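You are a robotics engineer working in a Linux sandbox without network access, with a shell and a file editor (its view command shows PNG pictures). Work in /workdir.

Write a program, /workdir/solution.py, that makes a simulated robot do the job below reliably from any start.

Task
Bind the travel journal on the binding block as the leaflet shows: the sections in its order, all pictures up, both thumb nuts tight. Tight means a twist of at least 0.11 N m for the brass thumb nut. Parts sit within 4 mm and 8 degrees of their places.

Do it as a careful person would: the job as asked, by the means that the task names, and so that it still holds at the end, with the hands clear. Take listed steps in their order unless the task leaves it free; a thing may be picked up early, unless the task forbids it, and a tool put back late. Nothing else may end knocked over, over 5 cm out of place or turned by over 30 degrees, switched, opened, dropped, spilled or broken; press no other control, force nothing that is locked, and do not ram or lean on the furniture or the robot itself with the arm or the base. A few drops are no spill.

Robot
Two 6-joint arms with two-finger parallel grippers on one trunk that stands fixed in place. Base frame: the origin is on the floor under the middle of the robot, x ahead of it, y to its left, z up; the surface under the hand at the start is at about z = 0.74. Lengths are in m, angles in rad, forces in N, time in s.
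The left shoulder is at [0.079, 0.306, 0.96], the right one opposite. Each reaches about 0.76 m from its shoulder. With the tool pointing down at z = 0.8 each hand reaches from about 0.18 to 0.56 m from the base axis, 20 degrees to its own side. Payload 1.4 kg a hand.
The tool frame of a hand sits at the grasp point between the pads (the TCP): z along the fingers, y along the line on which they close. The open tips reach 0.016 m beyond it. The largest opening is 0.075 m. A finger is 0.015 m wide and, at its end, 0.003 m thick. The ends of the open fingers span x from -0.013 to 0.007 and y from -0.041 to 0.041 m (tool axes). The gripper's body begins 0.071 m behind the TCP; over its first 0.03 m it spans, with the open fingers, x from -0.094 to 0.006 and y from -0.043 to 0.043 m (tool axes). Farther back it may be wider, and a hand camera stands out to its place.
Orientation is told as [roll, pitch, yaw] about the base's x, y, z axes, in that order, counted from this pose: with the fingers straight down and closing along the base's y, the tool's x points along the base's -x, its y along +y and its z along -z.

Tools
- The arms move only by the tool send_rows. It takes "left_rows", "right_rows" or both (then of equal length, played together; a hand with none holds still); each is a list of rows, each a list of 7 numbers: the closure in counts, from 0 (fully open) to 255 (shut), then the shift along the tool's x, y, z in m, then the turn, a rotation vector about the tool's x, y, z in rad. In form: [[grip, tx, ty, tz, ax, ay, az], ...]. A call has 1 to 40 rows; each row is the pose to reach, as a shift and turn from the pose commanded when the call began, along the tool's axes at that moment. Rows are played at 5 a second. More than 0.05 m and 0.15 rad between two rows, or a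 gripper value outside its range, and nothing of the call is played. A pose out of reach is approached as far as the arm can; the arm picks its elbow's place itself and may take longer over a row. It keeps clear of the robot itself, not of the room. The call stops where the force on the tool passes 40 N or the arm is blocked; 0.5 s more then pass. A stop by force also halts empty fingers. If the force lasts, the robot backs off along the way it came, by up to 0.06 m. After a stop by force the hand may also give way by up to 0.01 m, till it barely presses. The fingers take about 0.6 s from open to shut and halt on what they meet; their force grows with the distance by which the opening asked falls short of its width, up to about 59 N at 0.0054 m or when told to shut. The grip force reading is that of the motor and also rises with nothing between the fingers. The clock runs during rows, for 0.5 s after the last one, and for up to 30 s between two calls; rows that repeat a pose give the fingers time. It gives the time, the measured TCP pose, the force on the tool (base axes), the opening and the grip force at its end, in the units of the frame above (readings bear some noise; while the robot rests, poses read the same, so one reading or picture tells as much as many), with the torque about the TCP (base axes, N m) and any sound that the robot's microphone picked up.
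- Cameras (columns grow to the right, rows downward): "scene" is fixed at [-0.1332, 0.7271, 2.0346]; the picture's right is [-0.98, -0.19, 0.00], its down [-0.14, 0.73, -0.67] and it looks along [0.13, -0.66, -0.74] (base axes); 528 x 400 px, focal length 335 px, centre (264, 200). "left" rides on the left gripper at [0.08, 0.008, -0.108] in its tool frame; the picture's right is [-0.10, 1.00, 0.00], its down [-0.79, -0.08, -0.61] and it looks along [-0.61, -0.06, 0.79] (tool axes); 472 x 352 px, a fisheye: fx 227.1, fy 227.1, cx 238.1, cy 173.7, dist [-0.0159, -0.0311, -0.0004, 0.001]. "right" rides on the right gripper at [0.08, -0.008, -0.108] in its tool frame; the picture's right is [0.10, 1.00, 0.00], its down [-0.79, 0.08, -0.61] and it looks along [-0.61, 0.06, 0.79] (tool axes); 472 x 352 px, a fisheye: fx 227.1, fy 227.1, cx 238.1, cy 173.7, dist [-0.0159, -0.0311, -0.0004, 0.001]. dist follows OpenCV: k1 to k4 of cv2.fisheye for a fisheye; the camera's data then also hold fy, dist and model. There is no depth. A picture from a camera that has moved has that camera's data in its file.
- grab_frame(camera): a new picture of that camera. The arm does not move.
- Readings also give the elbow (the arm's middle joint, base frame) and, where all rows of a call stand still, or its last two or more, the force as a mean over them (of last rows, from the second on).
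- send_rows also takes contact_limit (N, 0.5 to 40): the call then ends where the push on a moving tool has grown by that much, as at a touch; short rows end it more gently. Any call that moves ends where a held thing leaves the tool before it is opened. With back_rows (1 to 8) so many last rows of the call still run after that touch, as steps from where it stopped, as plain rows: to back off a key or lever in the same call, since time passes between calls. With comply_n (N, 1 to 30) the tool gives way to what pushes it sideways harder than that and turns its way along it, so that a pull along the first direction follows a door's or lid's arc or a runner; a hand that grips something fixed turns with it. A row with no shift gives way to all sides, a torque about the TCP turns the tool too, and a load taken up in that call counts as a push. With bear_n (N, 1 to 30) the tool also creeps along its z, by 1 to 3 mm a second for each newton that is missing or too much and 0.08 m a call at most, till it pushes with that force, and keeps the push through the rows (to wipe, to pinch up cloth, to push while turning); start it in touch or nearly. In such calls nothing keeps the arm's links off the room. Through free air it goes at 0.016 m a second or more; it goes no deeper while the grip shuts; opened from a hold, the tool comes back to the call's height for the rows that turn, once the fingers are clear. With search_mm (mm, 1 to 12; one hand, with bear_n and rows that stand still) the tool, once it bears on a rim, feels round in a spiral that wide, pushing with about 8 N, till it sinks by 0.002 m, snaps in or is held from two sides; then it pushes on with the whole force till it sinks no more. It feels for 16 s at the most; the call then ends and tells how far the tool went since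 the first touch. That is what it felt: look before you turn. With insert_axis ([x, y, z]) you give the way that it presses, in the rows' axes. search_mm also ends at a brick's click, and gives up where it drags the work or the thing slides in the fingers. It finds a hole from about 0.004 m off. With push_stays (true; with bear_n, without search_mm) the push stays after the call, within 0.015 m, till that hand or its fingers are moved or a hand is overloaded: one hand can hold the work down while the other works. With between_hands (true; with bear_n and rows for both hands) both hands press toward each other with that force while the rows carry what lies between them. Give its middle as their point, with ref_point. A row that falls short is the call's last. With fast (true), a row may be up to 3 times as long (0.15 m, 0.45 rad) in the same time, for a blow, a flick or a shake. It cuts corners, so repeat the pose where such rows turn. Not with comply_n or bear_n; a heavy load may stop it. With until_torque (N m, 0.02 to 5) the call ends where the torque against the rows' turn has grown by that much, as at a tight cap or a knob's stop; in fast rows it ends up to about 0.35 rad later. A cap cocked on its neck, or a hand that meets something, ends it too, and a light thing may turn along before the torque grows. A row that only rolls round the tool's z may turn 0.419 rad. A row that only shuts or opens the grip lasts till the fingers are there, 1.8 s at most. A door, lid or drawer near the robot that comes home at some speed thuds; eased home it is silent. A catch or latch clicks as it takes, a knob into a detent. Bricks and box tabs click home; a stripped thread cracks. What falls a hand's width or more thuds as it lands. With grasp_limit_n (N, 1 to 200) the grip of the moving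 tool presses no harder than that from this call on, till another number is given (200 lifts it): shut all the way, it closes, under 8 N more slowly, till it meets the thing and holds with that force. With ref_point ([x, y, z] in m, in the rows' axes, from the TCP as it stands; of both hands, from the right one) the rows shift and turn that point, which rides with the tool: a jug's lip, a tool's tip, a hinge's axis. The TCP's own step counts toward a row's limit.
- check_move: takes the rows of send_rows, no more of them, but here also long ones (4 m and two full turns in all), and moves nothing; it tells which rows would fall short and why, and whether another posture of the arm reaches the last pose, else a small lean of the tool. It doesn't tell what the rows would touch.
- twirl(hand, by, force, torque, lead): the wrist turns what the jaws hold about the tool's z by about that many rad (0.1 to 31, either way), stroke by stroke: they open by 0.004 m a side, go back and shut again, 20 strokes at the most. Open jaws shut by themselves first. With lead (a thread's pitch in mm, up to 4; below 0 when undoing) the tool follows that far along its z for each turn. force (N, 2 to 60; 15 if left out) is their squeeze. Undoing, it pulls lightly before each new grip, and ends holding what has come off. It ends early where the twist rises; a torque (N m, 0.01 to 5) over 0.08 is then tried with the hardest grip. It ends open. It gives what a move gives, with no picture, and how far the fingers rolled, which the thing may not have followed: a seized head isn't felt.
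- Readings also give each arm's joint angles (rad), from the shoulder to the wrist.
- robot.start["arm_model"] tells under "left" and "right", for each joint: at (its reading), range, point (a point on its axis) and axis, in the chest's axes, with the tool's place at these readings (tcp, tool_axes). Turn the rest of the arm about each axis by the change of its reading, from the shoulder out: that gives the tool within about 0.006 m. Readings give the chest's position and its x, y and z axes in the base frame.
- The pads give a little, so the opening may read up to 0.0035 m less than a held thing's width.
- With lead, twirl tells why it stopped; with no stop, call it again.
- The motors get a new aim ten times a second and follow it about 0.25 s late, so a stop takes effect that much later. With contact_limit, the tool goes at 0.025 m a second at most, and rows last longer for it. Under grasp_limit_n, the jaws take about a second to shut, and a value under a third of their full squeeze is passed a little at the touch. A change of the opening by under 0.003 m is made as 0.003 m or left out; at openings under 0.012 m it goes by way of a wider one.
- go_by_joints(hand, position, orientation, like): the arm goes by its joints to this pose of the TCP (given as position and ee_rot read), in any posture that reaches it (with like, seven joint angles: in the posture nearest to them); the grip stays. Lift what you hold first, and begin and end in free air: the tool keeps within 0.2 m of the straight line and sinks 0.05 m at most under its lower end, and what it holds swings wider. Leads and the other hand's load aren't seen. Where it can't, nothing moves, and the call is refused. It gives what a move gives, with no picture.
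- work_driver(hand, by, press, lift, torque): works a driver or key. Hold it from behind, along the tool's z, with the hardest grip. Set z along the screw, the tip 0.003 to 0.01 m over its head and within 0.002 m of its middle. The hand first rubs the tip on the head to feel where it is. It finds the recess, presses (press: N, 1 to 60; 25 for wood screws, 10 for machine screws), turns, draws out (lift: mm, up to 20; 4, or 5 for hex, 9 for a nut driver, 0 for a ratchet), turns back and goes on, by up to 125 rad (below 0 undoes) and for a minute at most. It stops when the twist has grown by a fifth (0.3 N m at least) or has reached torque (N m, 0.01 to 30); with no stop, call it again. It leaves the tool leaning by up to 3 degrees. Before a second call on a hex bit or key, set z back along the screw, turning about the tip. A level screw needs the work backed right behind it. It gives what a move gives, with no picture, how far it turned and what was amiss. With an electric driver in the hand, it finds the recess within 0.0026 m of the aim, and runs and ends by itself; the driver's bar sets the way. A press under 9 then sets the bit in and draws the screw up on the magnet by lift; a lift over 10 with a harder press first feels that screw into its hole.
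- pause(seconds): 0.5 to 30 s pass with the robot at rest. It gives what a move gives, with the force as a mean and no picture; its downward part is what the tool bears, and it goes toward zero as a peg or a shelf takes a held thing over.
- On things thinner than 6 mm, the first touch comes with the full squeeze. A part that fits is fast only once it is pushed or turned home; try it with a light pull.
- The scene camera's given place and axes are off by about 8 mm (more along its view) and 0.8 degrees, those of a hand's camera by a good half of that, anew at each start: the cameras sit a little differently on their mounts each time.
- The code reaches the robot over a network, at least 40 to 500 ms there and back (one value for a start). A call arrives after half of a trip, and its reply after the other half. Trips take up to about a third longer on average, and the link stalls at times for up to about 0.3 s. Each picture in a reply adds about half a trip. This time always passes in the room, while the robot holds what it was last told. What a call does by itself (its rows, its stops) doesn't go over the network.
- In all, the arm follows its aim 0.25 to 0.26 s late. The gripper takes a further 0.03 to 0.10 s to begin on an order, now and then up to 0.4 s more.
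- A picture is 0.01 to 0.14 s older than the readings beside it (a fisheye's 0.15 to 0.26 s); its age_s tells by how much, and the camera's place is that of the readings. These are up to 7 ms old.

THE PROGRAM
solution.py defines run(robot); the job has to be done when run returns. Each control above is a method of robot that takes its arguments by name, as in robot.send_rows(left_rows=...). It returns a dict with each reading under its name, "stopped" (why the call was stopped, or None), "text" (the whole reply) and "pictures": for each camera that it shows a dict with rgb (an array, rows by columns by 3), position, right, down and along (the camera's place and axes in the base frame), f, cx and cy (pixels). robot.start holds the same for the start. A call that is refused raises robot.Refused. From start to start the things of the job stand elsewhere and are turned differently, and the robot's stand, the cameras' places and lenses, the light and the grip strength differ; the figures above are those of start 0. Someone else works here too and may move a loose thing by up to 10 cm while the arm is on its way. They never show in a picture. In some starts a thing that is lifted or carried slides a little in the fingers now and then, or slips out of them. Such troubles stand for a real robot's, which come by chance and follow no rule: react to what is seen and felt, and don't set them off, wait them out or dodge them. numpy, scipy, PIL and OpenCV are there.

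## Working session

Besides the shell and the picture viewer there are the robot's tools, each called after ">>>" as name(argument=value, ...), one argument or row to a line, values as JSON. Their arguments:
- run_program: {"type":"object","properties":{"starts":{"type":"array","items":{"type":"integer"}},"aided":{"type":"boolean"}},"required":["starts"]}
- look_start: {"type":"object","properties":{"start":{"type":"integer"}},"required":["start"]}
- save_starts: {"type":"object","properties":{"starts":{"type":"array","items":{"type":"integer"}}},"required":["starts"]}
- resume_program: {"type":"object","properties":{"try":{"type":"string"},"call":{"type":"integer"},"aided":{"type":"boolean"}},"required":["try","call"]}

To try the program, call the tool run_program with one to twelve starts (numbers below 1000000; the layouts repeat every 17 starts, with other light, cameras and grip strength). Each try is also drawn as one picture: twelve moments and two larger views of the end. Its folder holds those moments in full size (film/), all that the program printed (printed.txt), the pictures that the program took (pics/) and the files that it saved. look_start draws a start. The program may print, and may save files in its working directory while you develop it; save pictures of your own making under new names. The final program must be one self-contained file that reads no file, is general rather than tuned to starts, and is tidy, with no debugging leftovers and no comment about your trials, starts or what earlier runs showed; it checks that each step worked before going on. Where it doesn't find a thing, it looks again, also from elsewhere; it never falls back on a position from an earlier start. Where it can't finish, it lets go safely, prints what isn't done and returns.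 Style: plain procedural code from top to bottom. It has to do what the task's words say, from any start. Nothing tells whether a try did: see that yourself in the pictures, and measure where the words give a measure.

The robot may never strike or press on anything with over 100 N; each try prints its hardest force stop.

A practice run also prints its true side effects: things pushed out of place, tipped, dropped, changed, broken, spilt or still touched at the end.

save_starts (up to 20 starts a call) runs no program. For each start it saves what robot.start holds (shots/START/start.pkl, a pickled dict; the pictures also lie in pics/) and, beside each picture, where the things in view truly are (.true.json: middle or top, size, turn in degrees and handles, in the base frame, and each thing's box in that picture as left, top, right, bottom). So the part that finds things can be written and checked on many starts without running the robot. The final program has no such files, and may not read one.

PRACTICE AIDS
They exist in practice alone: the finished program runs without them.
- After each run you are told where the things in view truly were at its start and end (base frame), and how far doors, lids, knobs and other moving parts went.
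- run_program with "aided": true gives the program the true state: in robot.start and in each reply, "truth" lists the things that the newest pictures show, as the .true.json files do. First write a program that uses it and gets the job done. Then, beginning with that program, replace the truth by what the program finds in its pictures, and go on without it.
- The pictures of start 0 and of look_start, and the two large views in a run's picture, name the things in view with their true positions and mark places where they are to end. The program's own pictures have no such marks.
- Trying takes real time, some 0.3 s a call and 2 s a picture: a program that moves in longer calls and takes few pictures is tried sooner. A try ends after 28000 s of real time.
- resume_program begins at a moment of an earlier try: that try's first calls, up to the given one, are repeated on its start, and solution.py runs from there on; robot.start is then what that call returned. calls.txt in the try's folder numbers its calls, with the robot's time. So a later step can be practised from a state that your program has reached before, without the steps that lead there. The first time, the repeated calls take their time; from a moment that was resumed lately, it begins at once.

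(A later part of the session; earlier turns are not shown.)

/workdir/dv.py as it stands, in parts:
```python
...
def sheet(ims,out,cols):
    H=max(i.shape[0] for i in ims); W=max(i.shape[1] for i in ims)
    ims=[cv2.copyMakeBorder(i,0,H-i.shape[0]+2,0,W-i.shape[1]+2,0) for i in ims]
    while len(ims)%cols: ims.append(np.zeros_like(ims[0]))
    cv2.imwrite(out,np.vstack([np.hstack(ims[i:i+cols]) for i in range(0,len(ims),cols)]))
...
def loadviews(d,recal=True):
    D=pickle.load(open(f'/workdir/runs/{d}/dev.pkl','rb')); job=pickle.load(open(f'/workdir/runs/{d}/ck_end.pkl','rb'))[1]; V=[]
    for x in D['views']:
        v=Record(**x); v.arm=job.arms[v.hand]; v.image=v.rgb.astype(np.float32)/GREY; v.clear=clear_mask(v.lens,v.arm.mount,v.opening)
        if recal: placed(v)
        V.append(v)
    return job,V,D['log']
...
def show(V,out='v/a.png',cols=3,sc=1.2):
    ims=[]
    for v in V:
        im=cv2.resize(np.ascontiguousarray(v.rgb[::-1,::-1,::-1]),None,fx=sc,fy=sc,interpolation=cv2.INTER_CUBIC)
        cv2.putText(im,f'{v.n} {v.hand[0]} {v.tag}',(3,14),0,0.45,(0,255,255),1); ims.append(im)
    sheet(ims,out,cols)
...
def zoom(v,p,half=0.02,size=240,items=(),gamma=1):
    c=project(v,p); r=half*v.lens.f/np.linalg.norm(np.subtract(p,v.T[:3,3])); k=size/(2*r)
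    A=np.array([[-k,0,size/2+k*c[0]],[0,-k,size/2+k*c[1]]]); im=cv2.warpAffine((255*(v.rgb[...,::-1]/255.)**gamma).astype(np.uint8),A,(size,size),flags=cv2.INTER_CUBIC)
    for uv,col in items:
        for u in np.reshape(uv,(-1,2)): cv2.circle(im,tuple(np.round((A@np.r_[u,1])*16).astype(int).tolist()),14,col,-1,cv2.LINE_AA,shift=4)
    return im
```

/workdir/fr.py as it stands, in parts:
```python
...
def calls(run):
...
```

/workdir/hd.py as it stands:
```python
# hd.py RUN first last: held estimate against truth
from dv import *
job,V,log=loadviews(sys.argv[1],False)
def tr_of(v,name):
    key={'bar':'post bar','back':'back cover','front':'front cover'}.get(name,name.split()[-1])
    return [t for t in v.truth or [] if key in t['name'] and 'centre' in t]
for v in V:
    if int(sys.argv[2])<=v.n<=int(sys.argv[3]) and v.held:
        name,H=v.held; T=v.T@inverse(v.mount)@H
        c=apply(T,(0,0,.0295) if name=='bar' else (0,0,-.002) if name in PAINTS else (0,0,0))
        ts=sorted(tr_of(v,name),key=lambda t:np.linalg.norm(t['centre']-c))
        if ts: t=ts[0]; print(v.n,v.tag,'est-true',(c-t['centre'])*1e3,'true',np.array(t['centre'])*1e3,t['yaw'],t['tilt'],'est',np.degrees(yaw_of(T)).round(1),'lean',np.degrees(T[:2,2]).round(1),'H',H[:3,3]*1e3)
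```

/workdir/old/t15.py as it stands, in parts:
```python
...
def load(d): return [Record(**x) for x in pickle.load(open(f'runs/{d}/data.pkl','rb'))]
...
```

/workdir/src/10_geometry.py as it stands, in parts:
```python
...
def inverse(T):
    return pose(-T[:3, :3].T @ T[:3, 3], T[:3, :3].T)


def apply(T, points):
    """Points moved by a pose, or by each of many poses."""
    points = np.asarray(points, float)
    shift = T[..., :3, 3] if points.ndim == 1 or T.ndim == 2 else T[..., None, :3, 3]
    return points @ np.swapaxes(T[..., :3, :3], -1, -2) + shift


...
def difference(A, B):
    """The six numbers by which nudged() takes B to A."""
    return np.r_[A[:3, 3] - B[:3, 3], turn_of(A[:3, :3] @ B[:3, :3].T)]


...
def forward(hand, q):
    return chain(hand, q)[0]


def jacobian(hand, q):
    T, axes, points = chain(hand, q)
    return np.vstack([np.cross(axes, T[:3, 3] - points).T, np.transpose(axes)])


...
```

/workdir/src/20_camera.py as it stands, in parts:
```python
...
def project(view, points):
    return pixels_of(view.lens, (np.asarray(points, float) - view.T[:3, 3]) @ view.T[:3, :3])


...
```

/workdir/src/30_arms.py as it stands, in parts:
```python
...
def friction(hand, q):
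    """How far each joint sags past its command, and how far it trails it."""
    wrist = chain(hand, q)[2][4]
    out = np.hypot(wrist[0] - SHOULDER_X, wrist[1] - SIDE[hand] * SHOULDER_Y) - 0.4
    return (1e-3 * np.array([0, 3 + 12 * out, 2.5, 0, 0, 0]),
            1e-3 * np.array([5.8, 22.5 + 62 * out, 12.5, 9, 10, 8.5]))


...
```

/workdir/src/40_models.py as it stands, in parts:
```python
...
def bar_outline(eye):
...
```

```bash
cd /workdir && cat > t9.py <<'E'
from dv import *
np.set_printoptions(precision=0)
O=pickle.load(open('runs/024_start6/x.pkl','rb'))
for part in (O[:len(O)//2],O[len(O)//2:]):
    print('q',part[0][5].round(2).tolist())
    R=[o for o in part if o[0]=='ramp']; b=R[0][4]
    print('ramp cmd3',np.array([o[3][2]-b[2] for o in R])*1e3); 
    for j in (1,2,3): print('     q',j+1,np.array([o[5][j]-b[j] for o in R])*1e3)
    for tag,way,rows,m,q0,q in part:
        if tag in('edge','toggle'): print(tag[0],way,'lag',(m-q)[1:4]*1e3,'mv',(q-q0)[1:4]*1e3,end=' | ' if tag=='edge' or abs((m-q)[1])>0.012 else '\n')
    print()
E
python t9.py
```

```text
q [0.3, 0.98, 0.75, 1.27, 1.57, 0.11]
ramp cmd3 [ 12.  15.  18.  21.  24.  27.  30.  33.  36.  39.  42.  39.  36.  33.  30.  27.  24.  21.  18.  15.  12.   9.   6.   3.   0.  -3.  -6.  -9. -12. -15. -18.]
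     q 2 [ 0.  1.  2.  1.  3.  0.  2.  2.  3.  4.  1.  2.  3.  2.  1.  3.  0. -1. -1. -0.  2.  0. -0. -2. -2. -3. -2. -2. -5. -5. -6.]
     q 3 [ 12.  29.  26.  29.  33.  40.  35.  35.  37.  37.  50.  49.  45.  47.  31.  29.  26.  26.  25.   4.   1.   5.   5.   8.  -8.  -5.  -8.  -7. -16. -16. -15.]
     q 4 [ -4. -11.  -9. -11.  -9. -13. -10. -10.  -9.  -9. -11. -10.  -8.  -9.  -8.  -5.  -6.  -7.  -7.  -2.   2.  -0.  -2.  -3.  -1.  -3.  -1.  -2.  -4.  -6.  -6.]
e 0 lag [-10.  10.  -7.] mv [ 6. 13.  7.] | t 0 lag [11.  1. -2.] mv [-1.  9. -5.]
t 0 lag [11.  0. -1.] mv [-0.  1. -0.]
t 0 lag [-23.  10.  -3.] mv [ -6. -10.   2.] | t 0 lag [-26.  18. -10.] mv [ 4. -8.  6.] | t 0 lag [-6. 16. -7.] mv [-0.  2. -2.]
e 0 lag [-1.  3. -1.] mv [ -3. -31.   1.] | t 0 lag [17.  9. -2.] mv [ 2. -5.  1.] | t 0 lag [14. 14. -6.] mv [ 3. -5.  4.] | t 0 lag [-22.  10.  -5.] mv [-5.  3. -1.] | t 0 lag [-21.   9.  -5.] mv [-1.  1. -0.] | t 0 lag [-3.  9. -5.] mv [ 2.  0. -0.]
e 1 lag [-6. 12. -2.] mv [ 2. 10.  2.] | t 1 lag [ 8.  5. -5.] mv [5. 7. 3.]
t 1 lag [10.  1. -3.] mv [-2.  4. -3.]
t 1 lag [-25.   1.  -3.] mv [-5.  0.  1.] | t 1 lag [-26.   4.  -4.] mv [ 1. -4.  1.] | t 1 lag [-6.  3. -4.] mv [ 1.  1. -0.]
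e 1 lag [6. 1. 4.] mv [-10. -28.  -4.] | t 1 lag [22. -6.  4.] mv [4. 7. 0.] | t 1 lag [19. -3.  2.] mv [ 3. -3.  1.] | t 1 lag [-23.   6.  -4.] mv [ 2. -9.  6.] | t 1 lag [-23.   7.  -5.] mv [ 0. -1.  1.] | t 1 lag [-4.  7. -4.] mv [ 1.  0. -1.]

q [0.3, 0.74, 1.21, 1.23, 1.57, 0.1]
ramp cmd3 [ -3.   0.   3.   6.   9.  12.  15.  18.  21.  24.  27.  24.  21.  18.  15.  12.   9.   6.   3.   0.  -3.  -6.  -9. -12. -15. -18. -21. -24. -27. -30. -33.]
     q 2 [ 3.  2.  3.  2.  1.  1.  2.  3.  2.  2.  2.  1.  3.  2.  2.  1.  0.  1.  0.  0.  1.  2.  2.  1.  1. -0. -1. -0.  0. -0. -1.]
     q 3 [ -4.  -3.  -4.   9.  11.  11.  10.  15.  15.  22.  22.  23.  19.  21.  22.  11.  12.  11.  11.  10.   8.   0.  -1.   1.  -4.  -4.  -8. -12. -15. -14. -21.]
     q 4 [5. 3. 4. 3. 0. 2. 2. 3. 3. 2. 2. 2. 5. 3. 3. 3. 3. 3. 3. 2. 5. 5. 4. 3. 4. 2. 2. 1. 3. 1. 2.]
e 0 lag [-5.  7. -1.] mv [ 1. 15.  1.] | t 0 lag [15.  1.  2.] mv [-0.  6. -3.] | t 0 lag [15.  1.  2.] mv [ 0.  0. -0.] | t 0 lag [-24.   3.  -3.] mv [-1. -3.  5.] | t 0 lag [-24.   4.  -3.] mv [-0. -0.  0.] | t 0 lag [-5. -5.  2.] mv [ 1.  9. -5.]
e 0 lag [ -3. -20.   1.] mv [-1. -7. -1.] | t 0 lag [ 17. -19.   4.] mv [ 0. -2. -3.] | t 0 lag [ 17. -19.   4.] mv [0. 0. 0.] | t 0 lag [-23. -14.   0.] mv [-0. -5.  4.] | t 0 lag [-23. -13.  -1.] mv [ 0. -1.  1.] | t 0 lag [ -2. -17.   4.] mv [-1.  4. -4.]
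e 1 lag [-5. 11. -3.] mv [ 2. 12.  3.] | t 1 lag [15.  2. -0.] mv [-0.  9. -3.] | t 1 lag [14.  3. -2.] mv [ 1. -1.  2.] | t 1 lag [-24.   6.  -4.] mv [-2. -2.  2.] | t 1 lag [-24.   6.  -4.] mv [-0. -0.  0.] | t 1 lag [-6.  6. -4.] mv [2. 0. 0.]
e 1 lag [ -0. -12.   2.] mv [ -3. -15.  -2.] | t 1 lag [ 18. -11.   3.] mv [ 2. -1. -1.] | t 1 lag [ 18. -11.   3.] mv [ 0. -0. -0.] | t 1 lag [-21.  -8.   1.] mv [-1. -3.  2.] | t 1 lag [-22.  -7.   1.] mv [ 0. -1.  1.] | t 1 lag [-2. -8.  2.] mv [ 1.  1. -1.]
```

```bash
cd /workdir && cat > t9.py <<'E'
from dv import *
np.set_printoptions(precision=1)
for half in (0,1):
  for way in (0,1):
    R=[]
    for s in (6,14):
        O=pickle.load(open(f'runs/024_start{s}/x.pkl','rb')); n=len(O)//2
        R+=[o for o in O[half*n:half*n+n] if o[0]=='random' and o[1]==way]
    D=np.array([o[3]+friction('right',o[4])[0]-o[4] for o in R]); B=np.array([friction('right',o[4])[1] for o in R]); M=np.array([o[5]-o[4] for o in R])
    S=np.sign(np.round(D,6)); ex=(np.abs(D)-B)*S
    # weak direction
    w=np.linalg.svd(jacobian('right',R[0][4])*np.array([1,1,1,.2,.2,.2])[:,None])[2][-1]
    print('q3',R[0][4][2].round(2),'way',way,'weak',w.round(2).tolist())
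    for j in range(6):
        print('   j',j+1,' '.join(f'{s:+d}: {((M-ex)[S[:,j]==s,j]*1e3).mean():5.1f}±{((M-ex)[S[:,j]==s,j]*1e3).std():3.1f}' for s in (-1,0,1)))
E
python t9.py
```

```text
q3 0.77 way 0 weak [0.0, 0.4, -0.77, 0.5, 0.0, -0.0]
   j 1 -1:  -0.5±1.4 +0:  -0.3±1.6 +1:   0.8±2.0
   j 2 -1:  -1.1±5.6 +0:  -0.3±2.5 +1:   0.5±5.6
   j 3 -1:  -0.1±10.2 +0:  -1.8±7.0 +1:   2.3±9.3
   j 4 -1:  -1.7±5.1 +0:   1.2±3.1 +1:   0.6±6.1
   j 5 -1:  -0.3±1.8 +0:   0.2±1.2 +1:  -0.9±2.0
   j 6 -1:   1.2±2.3 +0:  -0.1±1.2 +1:  -0.6±2.3
q3 0.76 way 1 weak [0.0, 0.4, -0.77, 0.5, 0.0, -0.0]
   j 1 -1:  -0.3±1.4 +0:  -0.0±1.1 +1:   0.4±1.6
   j 2 -1:  -0.0±3.9 +0:  -1.2±3.3 +1:   0.7±3.9
   j 3 -1:  -2.0±6.5 +0:  -0.3±4.1 +1:   3.9±7.9
   j 4 -1:   0.5±3.9 +0:  -0.2±4.5 +1:   0.2±4.0
   j 5 -1:   0.8±2.0 +0:  -0.0±1.1 +1:  -1.0±2.4
   j 6 -1:   1.6±2.4 +0:   0.4±1.2 +1:  -1.4±2.2
q3 1.21 way 0 weak [0.0, 0.42, -0.73, 0.55, 0.0, -0.0]
   j 1 -1:  -2.3±1.6 +0:  -0.8±1.5 +1:  -0.1±1.9
   j 2 -1:   0.1±3.2 +0:   0.4±1.2 +1:   0.3±4.0
   j 3 -1:   1.6±3.5 +0:  -0.0±2.1 +1:   3.1±8.9
   j 4 -1:  -1.2±3.5 +0:  -0.9±1.8 +1:  -0.8±2.9
   j 5 -1:   0.9±1.8 +0:   0.1±1.5 +1:   0.1±1.9
   j 6 -1:  -0.2±2.3 +0:  -0.3±1.1 +1:  -1.3±2.3
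q3 1.2 way 1 weak [0.0, 0.42, -0.73, 0.55, 0.0, -0.0]
   j 1 -1:  -0.4±1.7 +0:  -0.2±1.2 +1:   0.0±1.7
   j 2 -1:   0.7±2.9 +0:   0.4±1.5 +1:  -1.1±2.6
   j 3 -1:  -0.2±4.7 +0:   0.1±3.0 +1:  -0.9±4.0
   j 4 -1:   0.5±3.0 +0:   0.3±1.9 +1:  -0.5±2.8
   j 5 -1:   0.6±2.4 +0:  -0.2±1.6 +1:  -0.9±2.0
   j 6 -1:   1.0±2.0 +0:  -0.2±1.2 +1:  -0.7±1.6
```

```bash
cd /workdir && grep -n "def read_pose" -A6 src/10_geometry.py; cat > t9.py <<'E'
from fr import *
np.set_printoptions(precision=2)
C=[c for c in calls('022_start14')+calls('022_start5') if c.h=='right']
print([k for k in C[0].r if 'right' in k]); print(C[5].r['right_joint angles'],C[5].q.round(4).tolist())
def qj(c): return np.array(c.r['right_joint angles'])[[0,1,3,4,5,6]]
A=np.array([qj(c) for c in C]); Q=np.array([c.q for c in C])
sg=np.array([np.sign(np.corrcoef(A[:,j],Q[:,j])[0,1]) for j in range(6)]); d=A*sg-Q; print(sg,'mean',d.mean(0)*1e3,'std',d.std(0)*1e3)
P=np.array([difference(forward('right',a*sg-d.mean(0)),forward('right',q)) for a,q in zip(A,Q)]); print('pose diff',P.std(0)*1e3)
I=[(a,b) for a,b in zip(C[:-1],C[1:]) if b.n==a.n+1 and 'grasp_limit_n' not in b.k and b.rows<5 and np.abs(b.qc+friction('right',b.q)[0]-b.q0).max()<0.002]
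print(len(I),'idle: by joints',np.array([qj(b)-qj(a) for a,b in I]).std(0)*1e3,'by pose',np.array([b.q-a.q for a,b in I]).std(0)*1e3)
I=[(a,b) for a,b in zip(C[:-1],C[1:]) if b.n==a.n+1 and b.rows==2]
for j in range(6):
    K=[(a,b) for a,b in I if abs(b.qc+friction('right',b.q)[0]-b.q0)[j]<0.0005]
    print(j+1,len(K),np.std([qj(b)[j]-qj(a)[j] for a,b in K])*1e3,np.std([b.q[j]-a.q[j] for a,b in K])*1e3)
E
python t9.py
```

```text
152:def read_pose(reply, hand):
153-    angles = Rotation.from_euler("xyz", reply[hand + "_ee_rot"])
154-    return pose(reply[hand + "_position"], angles.as_matrix() @ TOOL_DOWN)
['right_position', 'right_ee_rot', 'right_contact_force', 'right_ft_torque', 'right_opening', 'right_gripper_force', 'right_joint angles', 'right_elbow', "right joints allow a turn about the tool's z of"]
[0.241, 0.513, 0.0, 1.555, 1.025, 1.375, 0.258] [0.2411, 0.5123, 1.5552, 1.0247, 1.3738, 0.2572]
[1. 1. 1. 1. 1. 1.] mean [-0.   -0.26 -0.06  0.19  0.02 -0.01] std [0.68 1.1  1.75 1.48 0.84 0.91]
pose diff [0.27 0.27 0.27 1.02 1.01 1.01]
18 idle: by joints [2.83 0.96 3.39 3.1  1.64 0.52] by pose [2.7  1.02 3.91 3.4  1.88 0.9 ]
1 17 1.7900145946709354 1.5115255429557868
2 59 1.155280894098443 1.5326576974223636
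3 55 11.904162755485615 12.758563961325772
4 52 2.6851553347241706 3.044194107958211
5 39 1.505195909891191 1.6425215824749009
6 142 0.754967678248119 0.9969120886097446
```

```bash
cd /workdir; python hd.py 022_start6 48 80 | cut -c1-150; python hd.py 022_start14 46 70 | cut -c1-150; cat > t9.py <<'E'
from dv import *
ims=[]
for run,ns in (('022_start6',(49,52,57,62,70)),('022_start14',(48,51,56,61,56))):
  job,V,log=loadviews(run,False)
  for n in ns:
    v=[v for v in V if v.n==n][0]
    name,H=v.held; T=v.T@inverse(v.mount)@H
    eye=apply(inverse(T),v.T[:3,3]); pts=np.vstack([e.points for e in bar_outline(eye)])
    ims.append(zoom(v,apply(T,(0,0,0.025)),0.045,290,[(project(v,apply(T,pts)),(0,255,0))],0.7))
sheet(ims,'v/a.png',5)
E
python t9.py; grep -n "^POCKET\|^BAR_\|^POST_\|^BLOCK_" src/40_models.py; grep -n "^def bar_outline" -B14 -A14 src/40_models.py
```

```text
49 pick: est-true [ 2.1   0.21 -0.77] true [ 557. -361.  785.] 125.0 1 est 125.6 lean [-0.1  0.7] H [19.97  0.15 45.02]
52 look_at_block: est-true [-0.1  -2.72  1.63] true [409. 131. 817.] -92.0 5 est -91.6 lean [0.4 0.6] H [18.58  0.12 45.9 ]
57 look_at_block: est-true [0.49 0.69 1.56] true [409. 141. 799.] -92.0 3 est -91.7 lean [0.1 0.6] H [18.    0.07 46.04]
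62 look_at_block: est-true [0.15 0.59 0.31] true [409. 142. 800.] -92.0 5 est -91.8 lean [-1.5 -4.3] H [14.65 -0.1  48.07]
70 look_at_block: est-true [-0.26 -1.43  1.42] true [409. 145. 801.] -92.0 4 est -91.7 lean [0.1 0. ] H [18.78 -0.06 45.75]
74 look_at_block: est-true [-0.31 -2.61 -0.47] true [410. 148. 802.] -92.0 4 est -91.7 lean [-0.3 -1.5] H [17.56  0.34 46.44]
48 pick: est-true [ 0.35 -2.38  1.09] true [ 382. -403.  787.] 14.0 1 est 14.8 lean [0.5 0.4] H [14.93 -0.04 46.9 ]
51 look_at_block: est-true [ 2.37 -1.04  3.11] true [386.  85. 815.] 106.0 0 est 106.1 lean [-0.1  0.1] H [14.53 -0.16 47.07]
56 look_at_block: est-true [0.46 1.2  1.15] true [383.  94. 800.] 106.0 1 est 105.9 lean [0.5 0.5] H [15.09 -0.21 48.67]
61 look_at_block: est-true [0.9  0.26 0.05] true [385.  96. 804.] 105.0 5 est 105.6 lean [-0.4 -4.8] H [11.77 -0.09 50.28]
65:BLOCK_HALF, BLOCK_BASE = np.array([0.102, 0.05]), -0.012
66:POCKET = pose((-0.073, 0, -0.004))
67:POCKET_HALF = np.array([0.0099, 0.028])
99:BAR_HALF, BAR_THICKNESS = np.array([0.009, 0.027]), 0.004
100:POST_Y, POST_RADIUS, POST_TOP, POST_FLAT = 0.018, 0.0027, 0.06, 0.0012
117-    return np.arctan2(eye[1], eye[0]) + np.linspace(-span, span, count)
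118-
119-
120-def post_edges(eye, lowest):
121-    edges = []
122-    for y in (POST_Y, -POST_Y):
123-        foot, tip = np.array([0, y, 0]), np.array([0, y, POST_TOP])
124-        across = unit(np.cross(UP, eye - tip))
125-        tip = tip + 0.7 * POST_FLAT * np.cross(UP, across) * np.sign(eye[2] - POST_TOP)
126-        edges += rod_edges(foot, POST_RADIUS, lowest, POST_TOP - 0.005, eye, like_brass)
127-        edges.append(line_edge(tip - 0.0007 * across, tip + 0.0007 * across, np.cross(eye - tip, across), like_any))
128-    return edges
129-
130-
131:def bar_outline(eye):
132-    edges = post_edges(eye, 0.012)
133-    face, back = (BAR_THICKNESS, 0) if eye[2] > 0 else (0, BAR_THICKNESS)
134-    for edge in box_edges(-BAR_HALF[0], BAR_HALF[0], -BAR_HALF[1], BAR_HALF[1], face, 1, like_brass, trim=0.0025):
135-        steep = (eye - edge.points[0]) @ edge.outward[0] / abs(eye[2])
136-        if steep > 0:
137-            edge.points[:, 2] = back if steep > 1.2 else 0.7 * face + 0.3 * back
138-            edge.sigma = 0.35 + min(steep, 0.6)
139-        edges.append(edge)
140-    return edges
141-
142-
143-def nut_outline(eye):
144-    end = np.copysign(NUT_HEIGHT / 2, eye[2])
145-    edges = rod_edges(np.zeros(3), NUT_RADIUS, -0.005, 0.005, eye, like_brass, 0.5)
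```

View /workdir/v/a.png

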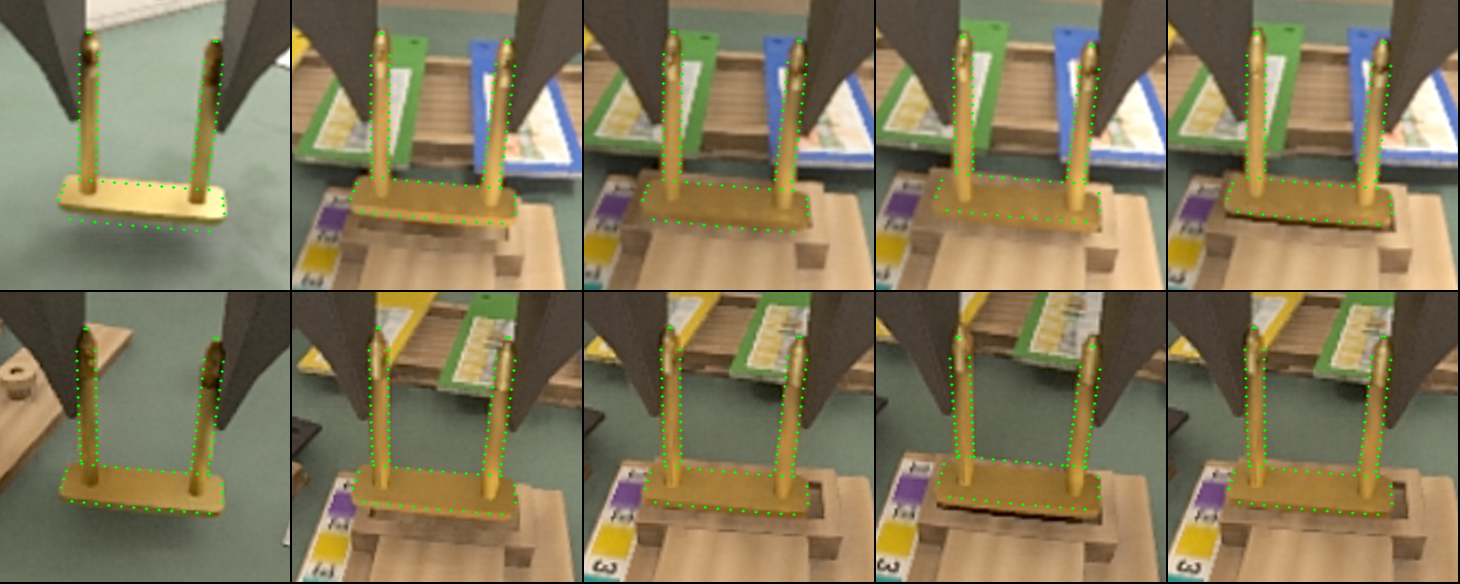

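```bash
cd /workdir && cp -r src old/src_022 && cat ed.py && grep -n "def thing_at" -A5 src/*.py | cut -d- -f3- && grep -n "read_pose" src/*.py && grep -n "def small_places" -A14 src/50_survey.py && grep -n "^WORK_AREA" src/*.py && cat > t9.py <<'E'
from dv import *
job,V,log=loadviews('022_start14',False)
show([v for v in V if v.n in (324,327,330)],sc=1.0)
E
python t9.py
```

```text
import glob
def rep(old,new,n=1):
    hits=[f for f in sorted(glob.glob('/workdir/src/*.py')) if old in open(f).read()]
    tot=sum(open(f).read().count(old) for f in hits)
    assert tot>=1 and (n is None or tot==n),(tot,old)
    for f in hits:
        s=open(f).read(); open(f,'w').write(s.replace(old,new))
def fn(name,new):
    """replace a whole top-level function"""
    import re
    for f in sorted(glob.glob('/workdir/src/*.py')):
        s=open(f).read(); m=re.search(r'^def %s\(.*?(?=\n\n\n|\n*\Z)'%name,s,re.S|re.M)
        if m:
            t=s[:m.start()]+new.strip('\n')+s[m.end():] if new else s[:m.start()].rstrip('\n')+s[m.end():]
            open(f,'w').write(t); return
    raise KeyError(name)
src/50_survey.py:31:def thing_at(T, level=False, sure=True):
    """What is known of a thing: level if it lies flat at a known height, sure if it needs no new look."""
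    return Record(T=T, level=level, sure=sure, on_block=None)


def top_height(name):
src/10_geometry.py:152:def read_pose(reply, hand):
src/30_arms.py:17:    tool = read_pose(start, hand)
src/30_arms.py:80:        take_up_play(arm, joints_for(hand, read_pose(reply, hand)))
96:def small_places(job, views, kind, hidden):
97-    """Where the views show parts of this kind, apart from the hidden things."""
98-    views = [past_things(job, view, hidden) for view in views]
99-    return agreed_places([(view, fit) for view in views for fit in spot_small(view, kind)], kind)
100-
101-
102-def read_order(job, views):
103-    """The sections from the bottom up, by the numbered colours on the block."""
104-    names, misses = list(SECTION_PAINTS), np.zeros((len(SWATCHES), len(SECTION_PAINTS)))
105-    for view in views:
106-        fit = fit_outline(view, job.things["block"].T, outline_of("block"), CLOSE, (4, 2.5, 2))
107-        for k, swatch in enumerate(SWATCHES if fit.support > 0.6 else ()):
108-            points = apply(fit.T, swatch + patch(-0.003, 0.003, -0.002, 0.002, 0.002))
109-            colour = colour_at(view, points)
110-            if colour is not None and np.linalg.norm(points[0] - view.T[:3, 3]) < 0.33:
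src/20_camera.py:246:WORK_AREA = np.array([[0.12, -0.66], [0.86, 0.66]])
```

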